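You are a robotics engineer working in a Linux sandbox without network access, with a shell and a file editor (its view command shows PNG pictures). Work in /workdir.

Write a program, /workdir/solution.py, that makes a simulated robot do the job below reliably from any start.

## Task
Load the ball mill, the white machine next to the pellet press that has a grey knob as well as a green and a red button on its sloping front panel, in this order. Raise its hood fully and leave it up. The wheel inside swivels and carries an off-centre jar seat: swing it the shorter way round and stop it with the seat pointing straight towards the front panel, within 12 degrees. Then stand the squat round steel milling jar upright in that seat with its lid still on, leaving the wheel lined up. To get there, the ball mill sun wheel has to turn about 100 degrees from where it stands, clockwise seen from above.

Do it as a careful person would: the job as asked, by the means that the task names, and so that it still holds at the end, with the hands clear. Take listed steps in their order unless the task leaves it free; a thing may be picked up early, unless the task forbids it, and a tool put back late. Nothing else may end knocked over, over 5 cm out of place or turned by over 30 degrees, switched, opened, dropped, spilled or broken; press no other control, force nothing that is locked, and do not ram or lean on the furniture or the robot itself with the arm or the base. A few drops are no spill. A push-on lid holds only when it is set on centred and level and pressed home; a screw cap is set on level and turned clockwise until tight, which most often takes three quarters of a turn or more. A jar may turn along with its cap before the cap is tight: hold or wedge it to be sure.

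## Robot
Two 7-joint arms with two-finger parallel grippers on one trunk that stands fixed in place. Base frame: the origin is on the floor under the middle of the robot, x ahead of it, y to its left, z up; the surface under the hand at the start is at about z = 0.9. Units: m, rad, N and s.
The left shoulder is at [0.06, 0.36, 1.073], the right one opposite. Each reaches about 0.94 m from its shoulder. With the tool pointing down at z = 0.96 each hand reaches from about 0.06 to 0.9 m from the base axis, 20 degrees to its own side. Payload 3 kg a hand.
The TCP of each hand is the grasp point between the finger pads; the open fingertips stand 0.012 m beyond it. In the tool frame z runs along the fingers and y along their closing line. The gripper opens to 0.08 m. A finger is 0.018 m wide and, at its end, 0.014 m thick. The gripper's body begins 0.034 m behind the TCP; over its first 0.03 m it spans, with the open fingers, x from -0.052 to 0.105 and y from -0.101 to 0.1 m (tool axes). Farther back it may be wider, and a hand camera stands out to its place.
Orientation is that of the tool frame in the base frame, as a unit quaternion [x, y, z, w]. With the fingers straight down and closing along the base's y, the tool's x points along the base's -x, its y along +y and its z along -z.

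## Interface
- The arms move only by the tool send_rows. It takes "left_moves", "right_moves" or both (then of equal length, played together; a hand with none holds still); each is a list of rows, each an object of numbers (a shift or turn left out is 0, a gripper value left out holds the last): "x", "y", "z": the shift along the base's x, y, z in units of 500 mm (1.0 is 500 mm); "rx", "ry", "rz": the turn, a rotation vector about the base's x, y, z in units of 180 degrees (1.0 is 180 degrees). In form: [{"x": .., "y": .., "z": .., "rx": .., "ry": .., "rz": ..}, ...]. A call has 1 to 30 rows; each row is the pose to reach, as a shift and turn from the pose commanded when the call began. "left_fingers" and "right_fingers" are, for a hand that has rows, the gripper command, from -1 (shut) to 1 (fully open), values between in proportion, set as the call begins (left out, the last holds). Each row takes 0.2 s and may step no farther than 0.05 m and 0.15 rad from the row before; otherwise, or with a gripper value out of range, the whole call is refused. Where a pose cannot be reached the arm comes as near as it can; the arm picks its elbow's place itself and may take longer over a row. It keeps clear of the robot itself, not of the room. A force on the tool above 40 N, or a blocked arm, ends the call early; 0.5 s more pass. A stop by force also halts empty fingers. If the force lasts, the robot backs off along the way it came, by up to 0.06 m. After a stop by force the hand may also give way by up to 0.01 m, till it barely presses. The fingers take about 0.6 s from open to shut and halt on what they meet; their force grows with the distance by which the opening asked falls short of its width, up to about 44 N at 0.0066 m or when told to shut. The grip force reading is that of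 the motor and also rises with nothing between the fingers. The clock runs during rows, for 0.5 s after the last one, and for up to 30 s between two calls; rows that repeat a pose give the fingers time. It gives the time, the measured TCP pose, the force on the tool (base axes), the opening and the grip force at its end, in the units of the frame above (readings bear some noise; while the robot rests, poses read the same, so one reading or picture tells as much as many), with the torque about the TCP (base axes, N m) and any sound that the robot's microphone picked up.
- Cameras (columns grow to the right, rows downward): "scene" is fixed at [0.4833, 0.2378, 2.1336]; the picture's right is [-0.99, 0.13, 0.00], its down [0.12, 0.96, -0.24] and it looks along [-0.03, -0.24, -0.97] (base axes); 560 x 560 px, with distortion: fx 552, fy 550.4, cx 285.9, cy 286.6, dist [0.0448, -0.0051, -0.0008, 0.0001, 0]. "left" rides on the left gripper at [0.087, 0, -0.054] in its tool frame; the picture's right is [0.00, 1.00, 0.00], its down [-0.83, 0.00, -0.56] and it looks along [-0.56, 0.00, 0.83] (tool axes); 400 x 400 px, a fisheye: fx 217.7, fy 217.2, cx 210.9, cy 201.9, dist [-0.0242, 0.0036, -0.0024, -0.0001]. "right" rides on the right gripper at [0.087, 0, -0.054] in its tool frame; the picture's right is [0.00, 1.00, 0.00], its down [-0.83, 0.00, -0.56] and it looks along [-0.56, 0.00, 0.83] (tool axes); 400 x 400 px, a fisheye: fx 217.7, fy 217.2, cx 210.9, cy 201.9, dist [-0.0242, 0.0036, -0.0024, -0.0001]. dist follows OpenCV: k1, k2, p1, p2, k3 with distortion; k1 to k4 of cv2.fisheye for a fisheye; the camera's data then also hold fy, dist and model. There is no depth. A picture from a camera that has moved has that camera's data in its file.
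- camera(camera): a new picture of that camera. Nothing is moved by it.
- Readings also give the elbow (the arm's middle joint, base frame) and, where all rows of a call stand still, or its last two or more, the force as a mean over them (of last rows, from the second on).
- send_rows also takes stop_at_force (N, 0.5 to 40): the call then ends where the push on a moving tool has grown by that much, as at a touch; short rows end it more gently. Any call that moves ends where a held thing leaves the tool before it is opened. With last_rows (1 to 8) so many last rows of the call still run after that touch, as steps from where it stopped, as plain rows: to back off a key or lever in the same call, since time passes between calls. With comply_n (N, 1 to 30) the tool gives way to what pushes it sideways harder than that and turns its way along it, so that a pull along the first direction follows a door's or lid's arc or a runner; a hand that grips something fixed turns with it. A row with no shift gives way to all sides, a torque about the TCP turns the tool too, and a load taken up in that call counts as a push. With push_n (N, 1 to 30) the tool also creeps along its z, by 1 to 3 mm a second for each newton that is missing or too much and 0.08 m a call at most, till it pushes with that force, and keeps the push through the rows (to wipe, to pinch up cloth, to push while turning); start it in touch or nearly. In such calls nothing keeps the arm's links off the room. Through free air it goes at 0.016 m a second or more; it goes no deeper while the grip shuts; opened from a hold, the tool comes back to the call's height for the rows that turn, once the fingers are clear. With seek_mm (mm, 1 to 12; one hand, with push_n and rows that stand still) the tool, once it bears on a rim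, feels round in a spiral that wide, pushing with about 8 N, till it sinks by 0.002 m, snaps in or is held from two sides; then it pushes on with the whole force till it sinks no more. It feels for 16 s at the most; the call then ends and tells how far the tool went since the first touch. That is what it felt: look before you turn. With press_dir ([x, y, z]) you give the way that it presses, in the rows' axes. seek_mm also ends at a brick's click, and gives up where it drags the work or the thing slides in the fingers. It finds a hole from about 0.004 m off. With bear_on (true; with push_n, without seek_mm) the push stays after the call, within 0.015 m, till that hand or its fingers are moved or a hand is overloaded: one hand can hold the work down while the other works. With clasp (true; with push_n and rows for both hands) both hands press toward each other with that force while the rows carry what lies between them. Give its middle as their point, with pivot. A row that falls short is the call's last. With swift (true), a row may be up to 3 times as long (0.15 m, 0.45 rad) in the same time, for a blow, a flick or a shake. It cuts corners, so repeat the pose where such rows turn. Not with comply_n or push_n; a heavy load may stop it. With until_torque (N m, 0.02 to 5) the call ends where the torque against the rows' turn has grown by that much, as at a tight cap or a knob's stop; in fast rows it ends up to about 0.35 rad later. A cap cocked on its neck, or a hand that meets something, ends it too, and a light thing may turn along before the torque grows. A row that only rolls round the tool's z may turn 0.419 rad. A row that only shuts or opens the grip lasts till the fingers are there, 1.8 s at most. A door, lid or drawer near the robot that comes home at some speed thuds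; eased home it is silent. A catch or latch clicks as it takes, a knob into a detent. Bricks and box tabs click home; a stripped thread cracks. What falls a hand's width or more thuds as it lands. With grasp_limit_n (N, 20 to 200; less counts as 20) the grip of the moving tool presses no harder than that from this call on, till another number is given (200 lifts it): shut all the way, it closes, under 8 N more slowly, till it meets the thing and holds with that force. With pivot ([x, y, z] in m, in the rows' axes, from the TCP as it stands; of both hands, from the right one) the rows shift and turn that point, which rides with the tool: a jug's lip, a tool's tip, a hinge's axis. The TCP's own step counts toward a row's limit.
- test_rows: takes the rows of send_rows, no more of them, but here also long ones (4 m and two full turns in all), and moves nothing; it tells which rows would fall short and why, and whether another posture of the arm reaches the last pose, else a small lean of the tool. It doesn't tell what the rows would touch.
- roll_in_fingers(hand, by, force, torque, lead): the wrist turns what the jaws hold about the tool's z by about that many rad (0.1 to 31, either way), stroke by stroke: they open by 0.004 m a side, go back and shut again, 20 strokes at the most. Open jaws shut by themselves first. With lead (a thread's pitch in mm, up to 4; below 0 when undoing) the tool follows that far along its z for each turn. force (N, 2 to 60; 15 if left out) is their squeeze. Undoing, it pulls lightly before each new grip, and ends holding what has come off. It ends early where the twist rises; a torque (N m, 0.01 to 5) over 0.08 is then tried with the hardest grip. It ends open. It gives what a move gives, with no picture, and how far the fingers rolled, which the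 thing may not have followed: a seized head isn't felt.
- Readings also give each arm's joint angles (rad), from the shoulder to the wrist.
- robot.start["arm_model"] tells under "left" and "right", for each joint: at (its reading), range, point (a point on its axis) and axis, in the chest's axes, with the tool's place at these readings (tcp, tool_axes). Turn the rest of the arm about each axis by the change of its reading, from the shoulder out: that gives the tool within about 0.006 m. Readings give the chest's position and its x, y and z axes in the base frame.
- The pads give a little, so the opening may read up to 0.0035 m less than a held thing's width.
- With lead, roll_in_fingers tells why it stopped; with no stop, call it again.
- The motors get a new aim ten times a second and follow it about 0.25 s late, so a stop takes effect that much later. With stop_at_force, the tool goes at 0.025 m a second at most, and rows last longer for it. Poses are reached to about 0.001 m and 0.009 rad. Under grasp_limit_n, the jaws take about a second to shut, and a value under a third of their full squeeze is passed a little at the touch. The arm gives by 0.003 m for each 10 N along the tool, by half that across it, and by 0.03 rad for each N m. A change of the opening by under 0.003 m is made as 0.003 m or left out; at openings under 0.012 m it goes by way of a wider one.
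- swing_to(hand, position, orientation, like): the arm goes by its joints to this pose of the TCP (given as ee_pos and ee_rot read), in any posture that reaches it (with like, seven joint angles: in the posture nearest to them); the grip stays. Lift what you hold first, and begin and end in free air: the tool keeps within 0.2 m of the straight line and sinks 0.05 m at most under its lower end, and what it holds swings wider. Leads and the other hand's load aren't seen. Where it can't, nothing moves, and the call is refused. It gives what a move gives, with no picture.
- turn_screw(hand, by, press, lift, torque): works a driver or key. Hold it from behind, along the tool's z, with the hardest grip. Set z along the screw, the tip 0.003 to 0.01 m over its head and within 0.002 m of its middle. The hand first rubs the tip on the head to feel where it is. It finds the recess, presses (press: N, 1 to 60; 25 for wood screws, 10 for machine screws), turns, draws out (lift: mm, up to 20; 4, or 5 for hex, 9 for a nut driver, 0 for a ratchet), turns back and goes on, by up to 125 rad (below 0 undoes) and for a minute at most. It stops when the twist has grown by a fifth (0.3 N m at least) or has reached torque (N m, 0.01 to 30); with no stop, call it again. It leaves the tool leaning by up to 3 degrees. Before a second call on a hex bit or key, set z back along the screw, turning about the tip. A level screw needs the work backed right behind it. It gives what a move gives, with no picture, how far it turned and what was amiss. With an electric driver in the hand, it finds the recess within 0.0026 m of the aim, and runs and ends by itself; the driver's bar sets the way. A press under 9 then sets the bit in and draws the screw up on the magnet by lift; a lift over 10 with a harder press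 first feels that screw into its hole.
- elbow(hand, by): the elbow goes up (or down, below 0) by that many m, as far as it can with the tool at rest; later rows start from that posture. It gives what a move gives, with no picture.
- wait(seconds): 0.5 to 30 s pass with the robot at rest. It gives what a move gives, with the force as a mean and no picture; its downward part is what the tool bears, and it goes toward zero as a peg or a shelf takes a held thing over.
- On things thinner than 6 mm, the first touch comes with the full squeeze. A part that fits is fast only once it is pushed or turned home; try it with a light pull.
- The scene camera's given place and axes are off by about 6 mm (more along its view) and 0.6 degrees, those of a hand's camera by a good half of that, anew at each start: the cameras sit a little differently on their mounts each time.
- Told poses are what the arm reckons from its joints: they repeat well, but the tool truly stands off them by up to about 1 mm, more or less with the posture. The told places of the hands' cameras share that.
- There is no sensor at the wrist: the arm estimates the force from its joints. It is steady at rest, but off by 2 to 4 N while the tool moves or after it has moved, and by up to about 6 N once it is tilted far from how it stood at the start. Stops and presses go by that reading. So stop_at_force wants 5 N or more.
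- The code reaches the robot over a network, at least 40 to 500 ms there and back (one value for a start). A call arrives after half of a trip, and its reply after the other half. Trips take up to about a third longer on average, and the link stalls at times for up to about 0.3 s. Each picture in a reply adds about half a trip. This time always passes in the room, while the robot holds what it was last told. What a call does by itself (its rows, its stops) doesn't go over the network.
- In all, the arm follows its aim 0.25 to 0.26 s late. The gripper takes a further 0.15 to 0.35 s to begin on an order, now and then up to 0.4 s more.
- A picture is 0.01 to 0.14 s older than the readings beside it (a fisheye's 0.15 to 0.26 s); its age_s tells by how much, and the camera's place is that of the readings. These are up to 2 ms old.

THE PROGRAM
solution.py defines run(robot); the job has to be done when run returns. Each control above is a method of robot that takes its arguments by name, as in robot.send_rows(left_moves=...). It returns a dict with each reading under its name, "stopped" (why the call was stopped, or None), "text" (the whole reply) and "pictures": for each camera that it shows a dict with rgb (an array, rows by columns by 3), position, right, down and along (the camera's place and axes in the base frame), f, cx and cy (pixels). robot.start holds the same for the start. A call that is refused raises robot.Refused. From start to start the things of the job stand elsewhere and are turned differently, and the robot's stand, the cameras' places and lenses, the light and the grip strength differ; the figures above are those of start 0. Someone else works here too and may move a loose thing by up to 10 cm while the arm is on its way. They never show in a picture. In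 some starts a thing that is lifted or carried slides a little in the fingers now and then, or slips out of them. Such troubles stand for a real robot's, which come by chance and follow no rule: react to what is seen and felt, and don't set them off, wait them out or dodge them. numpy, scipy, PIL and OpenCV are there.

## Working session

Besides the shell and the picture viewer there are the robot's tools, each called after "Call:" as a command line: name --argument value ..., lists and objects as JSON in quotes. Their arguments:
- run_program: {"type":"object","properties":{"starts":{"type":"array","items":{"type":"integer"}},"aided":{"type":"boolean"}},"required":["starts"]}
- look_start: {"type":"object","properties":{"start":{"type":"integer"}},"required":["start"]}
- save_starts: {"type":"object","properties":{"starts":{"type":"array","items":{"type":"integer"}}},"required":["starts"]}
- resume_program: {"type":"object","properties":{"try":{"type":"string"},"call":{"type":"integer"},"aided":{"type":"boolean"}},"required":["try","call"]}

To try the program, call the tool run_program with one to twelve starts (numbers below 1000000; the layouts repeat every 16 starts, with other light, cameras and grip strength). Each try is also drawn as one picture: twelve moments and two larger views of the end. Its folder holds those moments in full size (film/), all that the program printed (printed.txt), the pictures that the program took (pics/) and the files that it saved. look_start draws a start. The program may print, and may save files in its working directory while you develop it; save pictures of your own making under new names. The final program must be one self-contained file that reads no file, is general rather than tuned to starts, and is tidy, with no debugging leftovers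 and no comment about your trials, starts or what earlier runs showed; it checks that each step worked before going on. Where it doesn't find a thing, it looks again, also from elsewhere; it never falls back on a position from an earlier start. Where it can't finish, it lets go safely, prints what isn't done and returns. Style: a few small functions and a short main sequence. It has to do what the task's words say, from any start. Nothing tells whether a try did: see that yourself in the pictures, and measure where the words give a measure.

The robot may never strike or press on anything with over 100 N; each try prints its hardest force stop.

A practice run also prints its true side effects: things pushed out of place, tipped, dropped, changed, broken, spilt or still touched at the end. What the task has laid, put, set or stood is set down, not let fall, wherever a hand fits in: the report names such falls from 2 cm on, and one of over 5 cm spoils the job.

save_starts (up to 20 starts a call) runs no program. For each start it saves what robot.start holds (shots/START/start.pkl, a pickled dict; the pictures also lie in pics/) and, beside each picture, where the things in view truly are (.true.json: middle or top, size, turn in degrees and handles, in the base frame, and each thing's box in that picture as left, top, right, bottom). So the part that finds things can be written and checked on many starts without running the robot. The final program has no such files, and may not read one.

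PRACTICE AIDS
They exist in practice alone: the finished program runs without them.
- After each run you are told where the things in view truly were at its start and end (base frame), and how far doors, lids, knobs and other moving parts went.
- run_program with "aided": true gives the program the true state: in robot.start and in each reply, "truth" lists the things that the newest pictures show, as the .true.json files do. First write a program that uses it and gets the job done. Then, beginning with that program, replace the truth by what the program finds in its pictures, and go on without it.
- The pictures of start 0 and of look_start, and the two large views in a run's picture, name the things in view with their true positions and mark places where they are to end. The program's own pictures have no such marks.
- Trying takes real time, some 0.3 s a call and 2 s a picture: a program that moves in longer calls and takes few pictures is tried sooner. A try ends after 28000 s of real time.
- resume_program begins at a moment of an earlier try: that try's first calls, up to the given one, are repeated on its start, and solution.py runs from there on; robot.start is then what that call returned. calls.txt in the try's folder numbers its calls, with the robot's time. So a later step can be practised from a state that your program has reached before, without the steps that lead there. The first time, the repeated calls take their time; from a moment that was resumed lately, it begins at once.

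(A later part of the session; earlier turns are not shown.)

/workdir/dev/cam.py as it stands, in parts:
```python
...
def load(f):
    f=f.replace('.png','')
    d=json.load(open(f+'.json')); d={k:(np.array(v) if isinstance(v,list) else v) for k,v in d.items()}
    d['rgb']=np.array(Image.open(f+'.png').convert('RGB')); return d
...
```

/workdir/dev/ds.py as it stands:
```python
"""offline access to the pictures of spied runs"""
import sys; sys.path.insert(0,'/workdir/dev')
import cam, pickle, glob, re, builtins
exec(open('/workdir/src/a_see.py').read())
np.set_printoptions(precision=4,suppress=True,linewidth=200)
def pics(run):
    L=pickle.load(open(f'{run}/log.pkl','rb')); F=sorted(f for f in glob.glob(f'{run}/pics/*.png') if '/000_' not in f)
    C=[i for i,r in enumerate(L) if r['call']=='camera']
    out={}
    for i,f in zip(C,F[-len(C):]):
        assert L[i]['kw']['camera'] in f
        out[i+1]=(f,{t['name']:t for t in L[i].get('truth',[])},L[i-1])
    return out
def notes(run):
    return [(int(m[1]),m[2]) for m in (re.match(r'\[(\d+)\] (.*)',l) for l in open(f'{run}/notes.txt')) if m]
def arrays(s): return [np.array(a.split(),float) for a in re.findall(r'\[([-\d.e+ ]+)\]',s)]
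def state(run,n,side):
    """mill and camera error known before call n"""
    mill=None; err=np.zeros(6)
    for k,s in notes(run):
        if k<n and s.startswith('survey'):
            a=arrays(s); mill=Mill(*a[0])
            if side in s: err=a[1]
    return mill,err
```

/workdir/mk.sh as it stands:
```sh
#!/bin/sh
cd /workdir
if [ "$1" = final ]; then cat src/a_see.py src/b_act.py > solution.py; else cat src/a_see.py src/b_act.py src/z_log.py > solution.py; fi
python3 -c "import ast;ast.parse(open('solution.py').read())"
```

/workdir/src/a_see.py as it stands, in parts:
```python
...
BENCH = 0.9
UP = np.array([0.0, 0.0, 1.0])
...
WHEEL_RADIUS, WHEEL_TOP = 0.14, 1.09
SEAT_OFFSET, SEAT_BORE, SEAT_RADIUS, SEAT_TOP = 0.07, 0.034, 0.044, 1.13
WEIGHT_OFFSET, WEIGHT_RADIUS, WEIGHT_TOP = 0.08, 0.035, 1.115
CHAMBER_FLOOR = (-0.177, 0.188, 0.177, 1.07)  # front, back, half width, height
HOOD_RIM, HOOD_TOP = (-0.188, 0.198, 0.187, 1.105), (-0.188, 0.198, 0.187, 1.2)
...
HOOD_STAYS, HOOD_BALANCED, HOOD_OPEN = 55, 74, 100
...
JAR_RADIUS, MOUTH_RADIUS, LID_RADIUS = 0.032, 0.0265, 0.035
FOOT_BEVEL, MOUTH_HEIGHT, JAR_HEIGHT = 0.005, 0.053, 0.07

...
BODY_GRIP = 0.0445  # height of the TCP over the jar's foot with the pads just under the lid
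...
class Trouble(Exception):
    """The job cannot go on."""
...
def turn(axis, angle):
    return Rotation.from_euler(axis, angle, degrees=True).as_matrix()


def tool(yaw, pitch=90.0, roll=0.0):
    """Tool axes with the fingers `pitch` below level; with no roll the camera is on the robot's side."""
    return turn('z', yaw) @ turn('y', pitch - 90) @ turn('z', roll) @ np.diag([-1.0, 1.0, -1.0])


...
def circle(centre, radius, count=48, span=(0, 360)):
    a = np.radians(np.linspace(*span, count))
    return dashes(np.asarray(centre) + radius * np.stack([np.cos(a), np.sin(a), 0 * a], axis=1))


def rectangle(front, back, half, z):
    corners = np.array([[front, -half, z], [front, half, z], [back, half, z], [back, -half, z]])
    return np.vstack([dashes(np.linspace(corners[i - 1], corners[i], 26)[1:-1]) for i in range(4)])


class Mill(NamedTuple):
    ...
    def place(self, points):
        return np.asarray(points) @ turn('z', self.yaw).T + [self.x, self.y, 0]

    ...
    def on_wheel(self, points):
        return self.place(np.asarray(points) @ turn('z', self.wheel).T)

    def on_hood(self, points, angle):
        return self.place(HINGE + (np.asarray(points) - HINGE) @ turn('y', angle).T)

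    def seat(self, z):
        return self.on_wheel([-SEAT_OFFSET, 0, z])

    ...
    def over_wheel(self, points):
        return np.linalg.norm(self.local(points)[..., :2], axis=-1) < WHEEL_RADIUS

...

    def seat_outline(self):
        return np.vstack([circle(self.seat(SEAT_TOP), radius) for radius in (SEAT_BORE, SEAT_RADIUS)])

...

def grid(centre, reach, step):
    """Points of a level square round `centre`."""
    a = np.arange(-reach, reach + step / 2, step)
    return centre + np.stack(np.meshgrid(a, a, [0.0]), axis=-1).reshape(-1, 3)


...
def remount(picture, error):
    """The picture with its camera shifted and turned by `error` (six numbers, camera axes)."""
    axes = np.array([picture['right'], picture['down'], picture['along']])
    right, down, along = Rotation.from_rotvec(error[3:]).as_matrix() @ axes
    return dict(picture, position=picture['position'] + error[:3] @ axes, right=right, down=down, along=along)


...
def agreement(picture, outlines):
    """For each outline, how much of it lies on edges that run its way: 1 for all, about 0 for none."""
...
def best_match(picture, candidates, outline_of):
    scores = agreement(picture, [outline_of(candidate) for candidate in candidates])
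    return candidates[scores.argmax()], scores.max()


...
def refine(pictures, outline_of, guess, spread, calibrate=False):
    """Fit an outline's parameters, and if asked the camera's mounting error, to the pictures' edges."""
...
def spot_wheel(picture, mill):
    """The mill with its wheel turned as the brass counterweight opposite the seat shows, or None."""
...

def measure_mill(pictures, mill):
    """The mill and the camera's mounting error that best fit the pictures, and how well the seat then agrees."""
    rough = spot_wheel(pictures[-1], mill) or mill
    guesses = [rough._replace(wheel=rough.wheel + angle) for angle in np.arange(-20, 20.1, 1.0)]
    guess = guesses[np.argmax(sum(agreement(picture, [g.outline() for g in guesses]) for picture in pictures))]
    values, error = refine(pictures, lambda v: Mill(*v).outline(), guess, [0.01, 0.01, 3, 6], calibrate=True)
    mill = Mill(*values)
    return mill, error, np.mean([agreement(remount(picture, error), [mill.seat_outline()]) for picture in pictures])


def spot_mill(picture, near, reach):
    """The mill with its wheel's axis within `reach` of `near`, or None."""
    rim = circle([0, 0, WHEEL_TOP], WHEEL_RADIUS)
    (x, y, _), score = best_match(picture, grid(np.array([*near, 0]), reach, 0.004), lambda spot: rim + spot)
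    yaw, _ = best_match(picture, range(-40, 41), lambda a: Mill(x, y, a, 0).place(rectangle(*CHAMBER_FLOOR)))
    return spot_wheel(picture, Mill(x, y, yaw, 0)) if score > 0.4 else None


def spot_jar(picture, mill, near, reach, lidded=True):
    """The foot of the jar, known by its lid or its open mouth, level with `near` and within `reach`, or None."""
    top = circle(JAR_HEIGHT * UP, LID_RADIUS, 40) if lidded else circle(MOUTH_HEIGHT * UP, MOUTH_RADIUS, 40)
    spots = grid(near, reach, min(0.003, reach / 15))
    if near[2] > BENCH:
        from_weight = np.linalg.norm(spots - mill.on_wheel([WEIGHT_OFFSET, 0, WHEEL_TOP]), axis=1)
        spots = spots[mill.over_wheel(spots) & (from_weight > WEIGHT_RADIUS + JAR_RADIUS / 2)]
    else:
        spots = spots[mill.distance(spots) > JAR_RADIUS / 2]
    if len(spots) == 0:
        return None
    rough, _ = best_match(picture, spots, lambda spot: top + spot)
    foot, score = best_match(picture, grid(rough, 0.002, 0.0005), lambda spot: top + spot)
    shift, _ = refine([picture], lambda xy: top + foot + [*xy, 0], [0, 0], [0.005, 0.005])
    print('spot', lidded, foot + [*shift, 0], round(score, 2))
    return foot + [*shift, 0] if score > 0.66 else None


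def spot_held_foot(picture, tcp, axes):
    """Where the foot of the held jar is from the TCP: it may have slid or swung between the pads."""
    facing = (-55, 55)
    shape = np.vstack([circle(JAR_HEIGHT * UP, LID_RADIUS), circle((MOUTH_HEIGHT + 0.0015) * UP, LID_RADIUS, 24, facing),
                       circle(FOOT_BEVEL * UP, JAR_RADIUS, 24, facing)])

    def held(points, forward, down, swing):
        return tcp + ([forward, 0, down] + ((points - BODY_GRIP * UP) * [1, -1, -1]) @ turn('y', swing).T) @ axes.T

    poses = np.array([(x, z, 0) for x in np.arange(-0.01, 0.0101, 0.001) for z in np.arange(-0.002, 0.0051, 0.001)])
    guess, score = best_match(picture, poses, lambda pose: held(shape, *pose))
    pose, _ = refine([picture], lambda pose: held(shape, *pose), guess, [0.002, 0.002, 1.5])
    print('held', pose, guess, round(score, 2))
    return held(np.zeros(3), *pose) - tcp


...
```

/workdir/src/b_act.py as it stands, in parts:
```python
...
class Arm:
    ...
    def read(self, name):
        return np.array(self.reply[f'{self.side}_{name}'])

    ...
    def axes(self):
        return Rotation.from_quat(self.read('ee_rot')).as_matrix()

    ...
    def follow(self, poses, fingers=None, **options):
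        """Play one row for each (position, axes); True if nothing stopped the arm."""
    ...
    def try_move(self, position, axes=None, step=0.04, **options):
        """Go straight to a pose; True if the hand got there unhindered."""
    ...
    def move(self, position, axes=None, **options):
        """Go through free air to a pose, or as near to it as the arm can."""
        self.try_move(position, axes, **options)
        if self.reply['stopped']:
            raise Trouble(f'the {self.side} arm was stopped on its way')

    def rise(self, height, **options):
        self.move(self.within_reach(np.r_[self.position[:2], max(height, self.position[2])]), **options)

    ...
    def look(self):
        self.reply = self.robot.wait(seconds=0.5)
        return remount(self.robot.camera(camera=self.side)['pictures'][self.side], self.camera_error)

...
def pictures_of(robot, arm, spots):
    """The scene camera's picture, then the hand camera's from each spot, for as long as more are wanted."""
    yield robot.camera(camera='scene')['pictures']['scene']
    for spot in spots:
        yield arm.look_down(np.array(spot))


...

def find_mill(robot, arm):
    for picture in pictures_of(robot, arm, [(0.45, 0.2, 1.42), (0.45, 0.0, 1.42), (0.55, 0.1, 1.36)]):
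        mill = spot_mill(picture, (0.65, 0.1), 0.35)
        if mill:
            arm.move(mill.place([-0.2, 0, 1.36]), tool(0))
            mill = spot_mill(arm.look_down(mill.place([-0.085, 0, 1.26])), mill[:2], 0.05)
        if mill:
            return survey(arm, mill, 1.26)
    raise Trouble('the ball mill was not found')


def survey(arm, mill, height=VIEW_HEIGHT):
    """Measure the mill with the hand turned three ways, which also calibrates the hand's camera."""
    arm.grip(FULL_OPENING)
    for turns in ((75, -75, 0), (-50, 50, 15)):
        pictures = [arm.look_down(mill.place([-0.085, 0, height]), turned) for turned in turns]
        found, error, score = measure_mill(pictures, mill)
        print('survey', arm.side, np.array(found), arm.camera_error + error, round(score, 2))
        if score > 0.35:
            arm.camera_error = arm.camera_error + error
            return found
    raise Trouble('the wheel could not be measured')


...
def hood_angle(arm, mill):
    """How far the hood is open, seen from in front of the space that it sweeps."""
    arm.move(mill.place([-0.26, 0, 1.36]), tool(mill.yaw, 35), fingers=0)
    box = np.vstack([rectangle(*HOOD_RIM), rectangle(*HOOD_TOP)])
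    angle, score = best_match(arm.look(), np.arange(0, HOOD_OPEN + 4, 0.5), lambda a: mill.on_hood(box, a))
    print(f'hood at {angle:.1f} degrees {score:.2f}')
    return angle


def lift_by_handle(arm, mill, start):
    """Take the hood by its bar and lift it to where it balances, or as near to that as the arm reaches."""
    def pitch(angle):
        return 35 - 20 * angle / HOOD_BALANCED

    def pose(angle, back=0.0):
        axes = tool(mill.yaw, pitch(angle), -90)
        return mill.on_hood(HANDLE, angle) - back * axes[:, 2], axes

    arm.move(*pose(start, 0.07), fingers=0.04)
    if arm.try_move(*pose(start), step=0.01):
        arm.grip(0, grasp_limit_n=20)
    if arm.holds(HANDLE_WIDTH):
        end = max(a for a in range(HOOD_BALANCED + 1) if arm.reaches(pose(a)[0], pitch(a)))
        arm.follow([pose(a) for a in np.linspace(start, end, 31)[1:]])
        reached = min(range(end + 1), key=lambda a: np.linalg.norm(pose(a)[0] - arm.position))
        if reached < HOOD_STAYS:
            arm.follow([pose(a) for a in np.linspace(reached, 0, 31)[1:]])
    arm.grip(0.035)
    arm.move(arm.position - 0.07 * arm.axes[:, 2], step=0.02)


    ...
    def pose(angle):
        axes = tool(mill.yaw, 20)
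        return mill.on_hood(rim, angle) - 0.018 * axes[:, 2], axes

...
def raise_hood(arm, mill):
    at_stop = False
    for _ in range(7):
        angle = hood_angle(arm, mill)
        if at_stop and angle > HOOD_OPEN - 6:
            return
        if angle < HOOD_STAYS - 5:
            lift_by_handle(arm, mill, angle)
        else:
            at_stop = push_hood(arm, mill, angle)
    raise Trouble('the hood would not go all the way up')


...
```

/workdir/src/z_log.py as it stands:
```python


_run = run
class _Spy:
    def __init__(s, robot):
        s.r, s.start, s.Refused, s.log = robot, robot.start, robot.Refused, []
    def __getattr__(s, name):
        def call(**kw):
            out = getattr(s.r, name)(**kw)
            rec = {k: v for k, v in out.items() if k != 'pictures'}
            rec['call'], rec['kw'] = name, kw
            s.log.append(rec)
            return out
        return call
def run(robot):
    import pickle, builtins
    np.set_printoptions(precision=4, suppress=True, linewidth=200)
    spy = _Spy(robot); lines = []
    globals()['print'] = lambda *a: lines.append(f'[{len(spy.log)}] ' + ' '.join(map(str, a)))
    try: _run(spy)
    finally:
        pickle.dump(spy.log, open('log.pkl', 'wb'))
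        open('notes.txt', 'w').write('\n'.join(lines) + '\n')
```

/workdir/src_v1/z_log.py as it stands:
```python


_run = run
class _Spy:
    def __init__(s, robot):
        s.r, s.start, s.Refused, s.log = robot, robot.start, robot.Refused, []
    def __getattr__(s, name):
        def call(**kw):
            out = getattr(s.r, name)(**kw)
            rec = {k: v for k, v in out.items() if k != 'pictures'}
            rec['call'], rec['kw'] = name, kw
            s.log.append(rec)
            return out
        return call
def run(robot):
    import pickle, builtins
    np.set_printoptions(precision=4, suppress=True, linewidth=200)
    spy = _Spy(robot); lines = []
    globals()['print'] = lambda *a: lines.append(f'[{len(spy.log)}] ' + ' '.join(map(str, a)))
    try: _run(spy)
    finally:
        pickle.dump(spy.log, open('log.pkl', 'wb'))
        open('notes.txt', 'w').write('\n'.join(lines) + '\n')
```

View /workdir/dev/a.png

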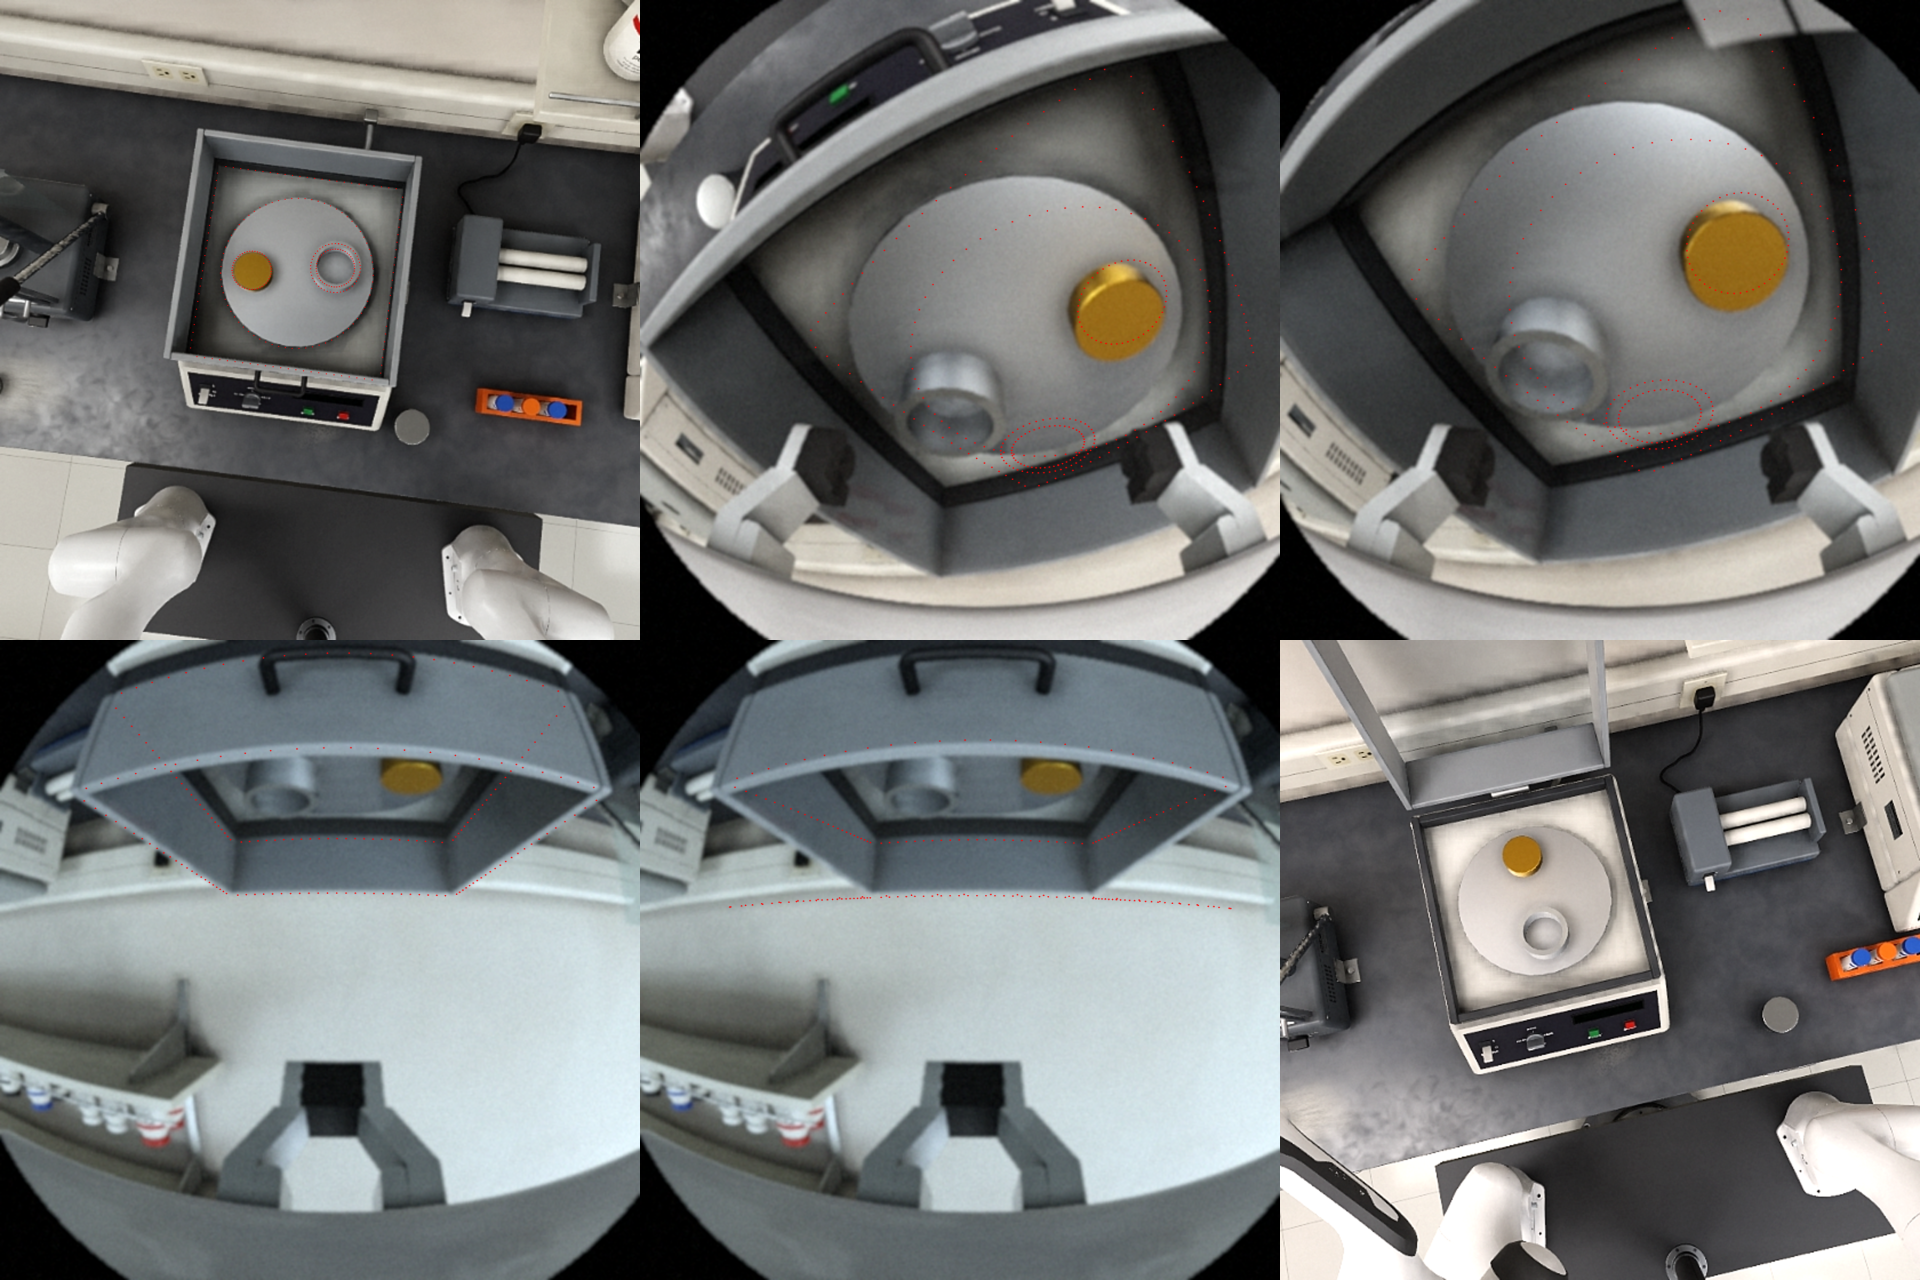

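```bash
cd /workdir && python3 - <<'E'
s=open('src/a_see.py').read()
s=s.replace("    if near[2] > BENCH:\n","    if mill.over_wheel(near):\n")
a=s.index("    def seat_outline"); b=s.index("def grid(")
s=s[:a]+'''    def chamber_outline(self):
        return self.place(np.vstack([circle([0, 0, WHEEL_TOP], WHEEL_RADIUS, 72), rectangle(*CHAMBER_FLOOR)]))

    def seat_outline(self):
        return np.vstack([circle(self.seat(SEAT_TOP), radius) for radius in (SEAT_BORE, SEAT_RADIUS)])

    def outline(self):
        weight = circle(self.on_wheel([WEIGHT_OFFSET, 0, WEIGHT_TOP]), WEIGHT_RADIUS)
        return np.vstack([self.chamber_outline(), self.seat_outline(), weight])


'''+s[b:]
a=s.index("def measure_mill"); b=s.index("def spot_jar")
s=s[:a]+'''def spot_mill(picture):
    """Roughly where the mill stands, known by its wheel, or None."""
    rim = circle([0, 0, WHEEL_TOP], WHEEL_RADIUS)
    (x, y, _), score = best_match(picture, grid(np.array([0.65, 0.1, 0]), 0.35, 0.004), lambda spot: rim + spot)
    mill, _ = best_match(picture, [Mill(x, y, yaw, 0) for yaw in range(-40, 41)], Mill.chamber_outline)
    return spot_wheel(picture, mill) if score > 0.4 else None


def measure_mill(pictures, mill):
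    """The mill and the camera's mounting error that best fit the pictures, and how well the seat then agrees."""
    shifted = [mill._replace(x=x, y=y) for x, y, _ in grid(np.array([mill.x, mill.y, 0]), 0.036, 0.0015)]
    mill, _ = best_match(pictures[-1], shifted, Mill.chamber_outline)
    mill = spot_wheel(pictures[-1], mill) or mill
    mill, _ = best_match(pictures[-1], [mill._replace(wheel=mill.wheel + a) for a in range(-20, 21)], Mill.outline)
    values, error = refine(pictures, lambda v: Mill(*v).outline(), mill, [0.01, 0.01, 3, 6], calibrate=True)
    mill = Mill(*values)
    return mill, error, np.mean([agreement(remount(picture, error), [mill.seat_outline()]) for picture in pictures])


'''+s[b:]
open('src/a_see.py','w').write(s)
E
cat > dev/s2.py <<'E'
exec(open('/workdir/dev/ds.py').read())
from multiprocessing import Pool
def job(a):
    run,n,s=a; P=pics(run); side=s.split()[1]; rng=np.random.default_rng(n)
    mill,err=state(run,n,side); T=P[n][1]
    W=[t for k in P for t in P[k][1].values() if 'sun wheel' in t['name']][0]['pivot']
    true=T['ball mill sun wheel']['now']; mt=Mill(W[0],W[1],0,true); out=[]
    first=mill is None
    if 'start13' in run and not first and run.startswith('runs/031'): return ''
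    for k in range(4 if first else 1):
        if first: mill=Mill(W[0]+rng.uniform(-.025,.025),W[1]+rng.uniform(-.025,.025),rng.uniform(-2,2),100)
        ps=[remount(cam.load(P[k][0]),err) for k in (n-6,n-3,n)]
        m,e,sc=measure_mill(ps,mill)
        out.append(f"{np.linalg.norm(m.seat(0)-mt.seat(0))*1000:.1f}/{sc:.2f}")
    return f"{run[10:]}:{n}{side[0]} "+' '.join(out)
J=[(run,n,s) for p in sys.argv[1:] for run in sorted(glob.glob(f'runs/{p}_*')) for n,s in notes(run) if s.startswith('survey')]
with Pool(2) as p: print(' | '.join(p.map(job,J)))
E
time python3 dev/s2.py 030 031
cat > dev/s5.py <<'E'
exec(open('/workdir/dev/ds.py').read())
box = np.vstack([rectangle(*HOOD_RIM), rectangle(*HOOD_TOP)])
A=np.r_[np.arange(-2,2.1,0.5),np.arange(45,106,0.5)]
for p in sys.argv[1:]:
  for run in sorted(glob.glob(f'runs/{p}_*')):
    P=pics(run); out=[]
    for n,s in notes(run):
        if s.startswith('hood') and len(out)<3:
            mill,err=state(run,n,'left'); pic=remount(cam.load(P[n][0]),err); true=P[n][1].get('ball mill hood',{}).get('now',np.nan)
            sc=agreement(pic,[mill.on_hood(box,a) for a in A]); far=abs(A-true)>8
            out.append(f"true {true:.0f} est {A[sc.argmax()]} {sc.max():.2f} other {A[far][sc[far].argmax()] if far.any() else 0} {sc[far].max() if far.any() else 0:.2f}")
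    print(run[10:],' | '.join(out))
E
python3 dev/s5.py 030 031
```

```text
tart1:18l 1.2/0.70 1.2/0.70 1.2/0.69 1.2/0.70 | tart1:51l 0.8/0.75 | tart14:18l 2.2/0.64 2.2/0.64 2.2/0.64 2.2/0.64 | tart14:51l 1.4/0.71 | tart3:18l 1.0/0.69 1.1/0.69 1.0/0.69 1.0/0.69 | tart3:51l 0.9/0.74 | tart3:104l 1.0/0.73 | tart3:144l 1.1/0.42 | tart6:18l 3.0/0.67 3.0/0.67 3.0/0.67 3.0/0.67 | tart6:51l 2.2/0.75 | tart6:65r 1.2/0.74 | tart6:96l 2.4/0.73 | tart6:108l 2.1/0.72 | tart0:19l 1.4/0.63 1.4/0.63 1.4/0.62 1.4/0.63 | tart0:54l 1.0/0.74 | tart10:19l 2.3/0.68 2.3/0.68 2.3/0.68 2.3/0.68 | tart10:54l 1.6/0.76 | tart10:83l 1.5/0.75 | tart10:112l 1.6/0.74 | tart11:19l 1.4/0.68 1.4/0.68 1.4/0.68 1.4/0.68 | tart11:54l 1.3/0.70 | tart11:83l 1.3/0.73 | tart11:98r 0.9/0.73 | tart11:130l 1.2/0.73 | tart12:19l 1.5/0.67 1.4/0.67 1.5/0.67 1.4/0.67 | tart12:54l 1.1/0.75 | tart13:19l 1.7/0.69 1.7/0.69 1.7/0.69 1.7/0.69 |  | tart15:19l 1.8/0.63 2.0/0.64 1.9/0.63 1.9/0.64 | tart2:19l 0.8/0.67 0.8/0.67 0.8/0.67 0.8/0.66 | tart2:54l 0.7/0.75 | tart4:19l 2.7/0.69 2.8/0.69 2.8/0.69 2.7/0.69 | tart4:54l 2.2/0.76 | tart5:19l 1.1/0.68 1.1/0.68 1.1/0.68 1.1/0.68 | tart5:54l 0.6/0.73 | tart7:19l 0.1/0.68 0.1/0.68 0.1/0.68 0.1/0.68 | tart7:54l 0.7/0.76 | tart8:19l 2.3/0.69 2.3/0.69 2.3/0.69 2.3/0.69 | tart8:54l 1.4/0.72 | tart9:19l 1.3/0.66 1.2/0.66 1.2/0.66 1.3/0.66 | tart9:54l 0.9/0.73
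tart1 true -0 est -0.5 0.70 other 51.0 0.17 | true 74 est 77.5 0.67 other 82.0 0.52 | true 100 est 103.0 0.85 other 91.5 0.48
tart14 true -0 est -0.5 0.68 other 51.0 0.11 | true 71 est 71.0 0.77 other 79.5 0.54 | true 100 est 103.5 0.84 other 91.5 0.49
tart3 true -0 est -0.5 0.70 other 47.0 0.11 | true 73 est 73.5 0.71 other 82.5 0.53 | true 100 est 103.0 0.86 other 90.5 0.47
tart6 true -0 est -0.5 0.70 other 51.5 0.12 | true 68 est 68.5 0.64 other 76.5 0.47 | true 100 est 103.0 0.84 other 91.5 0.49
tart0 true -0 est -0.5 0.74 other 50.5 0.09 | true 74 est 73.5 0.75 other 82.5 0.52 | true 100 est 103.5 0.86 other 91.5 0.49
tart10 true -0 est -0.5 0.72 other 50.5 0.08 | true 74 est 73.5 0.70 other 82.5 0.54 | true 100 est 103.5 0.84 other 91.5 0.44
tart11 true -0 est -0.5 0.66 other 54.5 0.11 | true 74 est 77.0 0.73 other 82.5 0.55 | true 100 est 103.0 0.82 other 91.5 0.51
tart12 true -0 est -0.5 0.71 other 51.0 0.17 | true 74 est 75.5 0.73 other 82.5 0.60 | true 100 est 105.0 0.84 other 91.5 0.51
tart13 
tart15 true -0 est -1.0 0.68 other 50.0 0.09 | true -0 est -1.0 0.69 other 51.0 0.09 | true -0 est -1.0 0.67 other 50.0 0.10
tart2 true -0 est -0.5 0.69 other 49.5 0.09 | true 74 est 74.5 0.71 other 82.5 0.51 | true 100 est 103.5 0.85 other 91.5 0.44
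tart4 true -0 est -0.5 0.68 other 51.0 0.14 | true 74 est 74.5 0.68 other 85.0 0.53 | true 100 est 102.5 0.85 other 91.5 0.49
tart5 true -0 est -0.5 0.69 other 47.0 0.10 | true 75 est 76.0 0.70 other 83.0 0.50 | true 100 est 103.5 0.84 other 91.5 0.41
tart7 true -0 est -0.5 0.67 other 47.5 0.14 | true 74 est 74.0 0.71 other 82.5 0.51 | true 100 est 103.5 0.75 other 91.0 0.40
tart8 true -0 est -0.5 0.69 other 50.5 0.14 | true 74 est 76.5 0.71 other 83.5 0.54 | true 100 est 103.5 0.84 other 91.5 0.50
tart9 true -0 est -0.5 0.68 other 51.0 0.17 | true 74 est 74.0 0.77 other 82.5 0.61 | true 100 est 105.0 0.82 other 91.5 0.47
real	0m51.572s
user	1m28.528s
sys	0m2.237s
```

```bash
cd /workdir && python3 - <<'E'
s=open('src/b_act.py').read()
a=s.index("def find_mill"); b=s.index("def survey")
s=s[:a]+'''def find_mill(robot, arm):
    for picture in pictures_of(robot, arm, [(0.45, 0.2, 1.42), (0.45, 0.0, 1.42), (0.55, 0.1, 1.36)]):
        mill = spot_mill(picture)
        if mill:
            arm.move(mill.place([-0.2, 0, 1.36]), tool(0))
            with suppress(Trouble):
                return survey(arm, mill, 1.26)
            arm.rise(1.36)
    raise Trouble('the ball mill was not found')


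'''+s[b:]
s=s.replace("        if score > 0.35:\n            arm.camera_error","        if score > 0.38:\n            arm.camera_error")
s=s.replace("""    angle, score = best_match(arm.look(), np.arange(0, HOOD_OPEN + 4, 0.5), lambda a: mill.on_hood(box, a))
""","""    resting = np.r_[np.arange(-2, 2, 0.5), np.arange(HOOD_STAYS - 10, HOOD_OPEN + 4, 0.5)]  # in between it falls shut
    angle, score = best_match(arm.look(), resting, lambda a: mill.on_hood(box, a))
""")
s=s.replace("def lift_by_handle(arm, mill, start):\n    \"\"\"Take the hood","def lift_by_handle(arm, mill):\n    \"\"\"Take the shut hood")
s=s.replace("""    arm.move(*pose(start, 0.07), fingers=0.04)
    if arm.try_move(*pose(start), step=0.01):""","""    arm.move(*pose(0, 0.07), fingers=0.04)
    if arm.try_move(*pose(0), step=0.01):""")
s=s.replace("arm.follow([pose(a) for a in np.linspace(start, end, 31)[1:]])","arm.follow([pose(a) for a in np.linspace(0, end, 31)[1:]])")
s=s.replace("""        if at_stop and angle > HOOD_OPEN - 6:
            return
        if angle < HOOD_STAYS - 5:
            lift_by_handle(arm, mill, angle)""","""        if at_stop and angle > HOOD_OPEN - 3:
            return
        if angle < HOOD_STAYS / 2:
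            lift_by_handle(arm, mill)""")
open('src/b_act.py','w').write(s)
E
./mk.sh; cat > dev/s6.py <<'E'
exec(open('/workdir/dev/ds.py').read())
from multiprocessing import Pool
def job(run):
    P=pics(run); k=min(P); p=cam.load(P[k][0]); m=spot_mill(p); W=P[k][1]['ball mill sun wheel']['pivot']
    rim = circle([0, 0, WHEEL_TOP], WHEEL_RADIUS); G=grid(np.array([0.65, 0.1, 0]), 0.35, 0.004); sc=agreement(p,rim+G[:,None,None]); far=np.linalg.norm(G[:,:2]-m[:2],axis=1)>0.03
    return f"{run[10:]} {(m.x-W[0])*1e3:.0f},{(m.y-W[1])*1e3:.0f},{m.yaw},{m.wheel} {sc.max():.2f}/{sc[far].max():.2f}"
with Pool(2) as p: print(' | '.join(p.map(job,[r for q in sys.argv[1:] for r in sorted(glob.glob(f'runs/{q}_*'))])))
E
python3 dev/s6.py 030 031
cat > dev/s7.py <<'E'
exec(open('/workdir/dev/ds.py').read())
# in-hand estimate against the truth, and the jar's miss of the seat
for p in sys.argv[1:]:
  for run in sorted(glob.glob(f'runs/{p}_*')):
    P=pics(run)
    for n,s in notes(run):
        if s.startswith('held'):
            f,T,r=P[n]; side=f.split('_')[-1][:-4]; pos=np.array(r[side+'_ee_pos']); R=Rotation.from_quat(r[side+'_ee_rot']).as_matrix()
            c=np.array(T['milling jar']['centre']); d=(c-pos)@R-[0,0,0.018]
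            print(run[5:],n,'true',np.round(d*1e3,1),'est',np.round(arrays(s)[0]*[1e3,1e3,1],1),'tilt',T['milling jar']['tilt'])
E
python3 dev/s7.py 031
```

```text
tart1 -6,4,1,99 0.98/0.45 | tart14 0,-12,2,97 0.77/0.34 | tart3 -2,8,-1,101 0.97/0.48 | tart6 14,-10,0,100 0.99/0.45 | tart0 -2,8,0,102 0.98/0.46 | tart10 6,-4,1,100 0.97/0.52 | tart11 0,-2,1,102 0.99/0.47 | tart12 -20,-10,-1,100 0.92/0.48 | tart13 -14,12,0,98 0.97/0.46 | tart15 8,2,0,101 0.98/0.44 | tart2 -6,-8,0,99 0.95/0.43 | tart4 10,16,0,101 0.97/0.45 | tart5 -4,6,-1,99 0.96/0.45 | tart7 -6,8,1,102 0.95/0.48 | tart8 12,-2,2,98 0.90/0.46 | tart9 0,-2,3,96 0.98/0.43
031_start0 76 true [ 1.9 -0.1 -0.3] est [ 2.5 -0.7 -0. ] tilt 1
031_start10 134 true [0.1 1.  0.4] est [ 0.7 -0.4  0.2] tilt 0
031_start11 152 true [ 0.  -0.2  0.9] est [ 1.  -1.  -0.5] tilt 0
031_start12 76 true [-1.6  0.3  0. ] est [ 0.1 -0.6  0.7] tilt 0
031_start2 76 true [0.7 0.1 0.6] est [ 1.  -0.   0.3] tilt 1
031_start4 76 true [ 1.6 -1.3  3.3] est [ 1.3  2.6 -0. ] tilt 1
031_start5 76 true [-0.9 -0.1  0.2] est [ 1.7 -0.4  0.2] tilt 0
031_start7 76 true [-1.8  1.   0. ] est [ 0.5 -0.8  0.3] tilt 0
031_start8 77 true [0.5 0.2 2.9] est [0.7 1.8 0.1] tilt 0
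031_start9 76 true [-0.3 -0.8 -0.1] est [ 0.2 -0.8  0.3] tilt 0
```

```bash
cd /workdir && sed -i 's/return spot_wheel(picture, mill) if score > 0.4 else None/return spot_wheel(picture, mill) if score > 0.55 else None/' src/a_see.py && cat > dev/s8.py <<'E'
exec(open('/workdir/dev/ds.py').read())
D=[]
for p in sys.argv[1:]:
  for run in sorted(glob.glob(f'runs/{p}_*')):
    P=pics(run)
    for n,s in notes(run):
        if s.startswith('held') and run!='runs/030_start6':
            f,T,r=P[n]; side=f.split('_')[-1][:-4]; pos=np.array(r[side+'_ee_pos']); R=Rotation.from_quat(r[side+'_ee_rot']).as_matrix()
            c=np.array(T['milling jar']['centre']); mill,err=state(run,n,side)
            W=T['ball mill sun wheel']; off=(mill.seat(0)-Mill(*W['pivot'][:2],0,W['now']).seat(0))
            D.append((remount(cam.load(f),err),pos,R,(c+off-pos)@R-[0,0,0.018]))
def fit(picture,tcp,axes,top,under,foot,sw):
    facing = (-55, 55)
    shape = np.vstack([circle(top * UP, LID_RADIUS), circle(under * UP, LID_RADIUS, 24, facing), circle(foot * UP, JAR_RADIUS, 24, facing)])
    def held(points, forward, down, swing):
        return tcp + ([forward, 0, down] + ((points - BODY_GRIP * UP) * [1, -1, -1]) @ turn('y', swing).T) @ axes.T
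    poses = np.array([(x, z, 0) for x in np.arange(-0.01, 0.0101, 0.001) for z in np.arange(-0.002, 0.0051, 0.001)])
    guess, score = best_match(picture, poses, lambda pose: held(shape, *pose))
    pose, _ = refine([picture], lambda pose: held(shape, *pose), guess, [0.002, 0.002, sw])
    return (held(np.zeros(3), *pose) - tcp)@axes
print('true',np.round([d[3][0]*1e3 for d in D],1))
for v in ((.07,.0545,.005,1.5),(.07,.0545,.004,1.5),(.07,.054,.004,1.5),(.0705,.0545,.004,1.5),(.07,.0535,.003,1.5),(.07,.053,.003,1.5),(.07,.053,.004,1.5),(.07,.053,.005,1.5)):
    e=np.array([fit(*d[:3],*v)[0]-d[3][0] for d in D])*1e3; print(v,np.round(e,1),e.mean().round(2),e.std().round(2))
E
python3 dev/s8.py 030 031
```

```text
true [-0.4 -1.5 -0.1  1.3 -1.  -1.1 -0.8  0.3 -0.1 -0.4 -1.4 -0.8 -1.1]
(0.07, 0.0545, 0.005, 1.5) [1.8 2.2 2.3 1.1 1.8 1.7 1.6 1.  1.4 2.3 2.1 1.6 1.5] 1.71 0.4
(0.07, 0.0545, 0.004, 1.5) [1.1 1.6 1.5 0.5 1.2 1.3 0.9 0.3 0.9 1.8 1.4 1.  0.9] 1.1 0.41
(0.07, 0.054, 0.004, 1.5) [1.  1.5 1.4 0.3 1.1 1.8 1.  0.2 0.7 1.7 0.8 0.9 0.7] 1.03 0.48
(0.0705, 0.0545, 0.004, 1.5) [ 0.7  1.2  1.2  0.   0.8  1.7  0.6 -0.1  0.5  1.4  0.6  0.6  0.5] 0.75 0.49
(0.07, 0.0535, 0.003, 1.5) [ 0.4  0.9  0.7 -0.4  0.5  1.2  0.5 -0.5  0.2  1.   0.1  0.3  0. ] 0.37 0.49
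(0.07, 0.053, 0.003, 1.5) [ 0.5  1.2  0.7 -0.5  0.4  0.8  0.5 -0.7  0.1  0.9 -0.2  0.4  0.4] 0.36 0.52
(0.07, 0.053, 0.004, 1.5) [ 1.1  1.8  1.4  0.2  0.9  1.3  1.1 -0.1  0.9  1.9 -0.   1.1  1.1] 0.98 0.6
(0.07, 0.053, 0.005, 1.5) [1.9 2.5 2.  1.2 1.5 1.8 1.7 0.6 1.5 2.3 0.7 1.7 1.7] 1.62 0.52
```

```bash
cd /workdir && python3 - <<'E'
s=open('src/a_see.py').read()
s=s.replace("FOOT_BEVEL, MOUTH_HEIGHT, JAR_HEIGHT = 0.005,","FOOT_BEVEL, MOUTH_HEIGHT, JAR_HEIGHT = 0.003,")
s=s.replace("circle((MOUTH_HEIGHT + 0.0015) * UP, LID_RADIUS, 24, facing)","circle(MOUTH_HEIGHT * UP, LID_RADIUS, 24, facing)")
open('src/a_see.py','w').write(s)
E
./mk.sh
```

```text
(no output)
```

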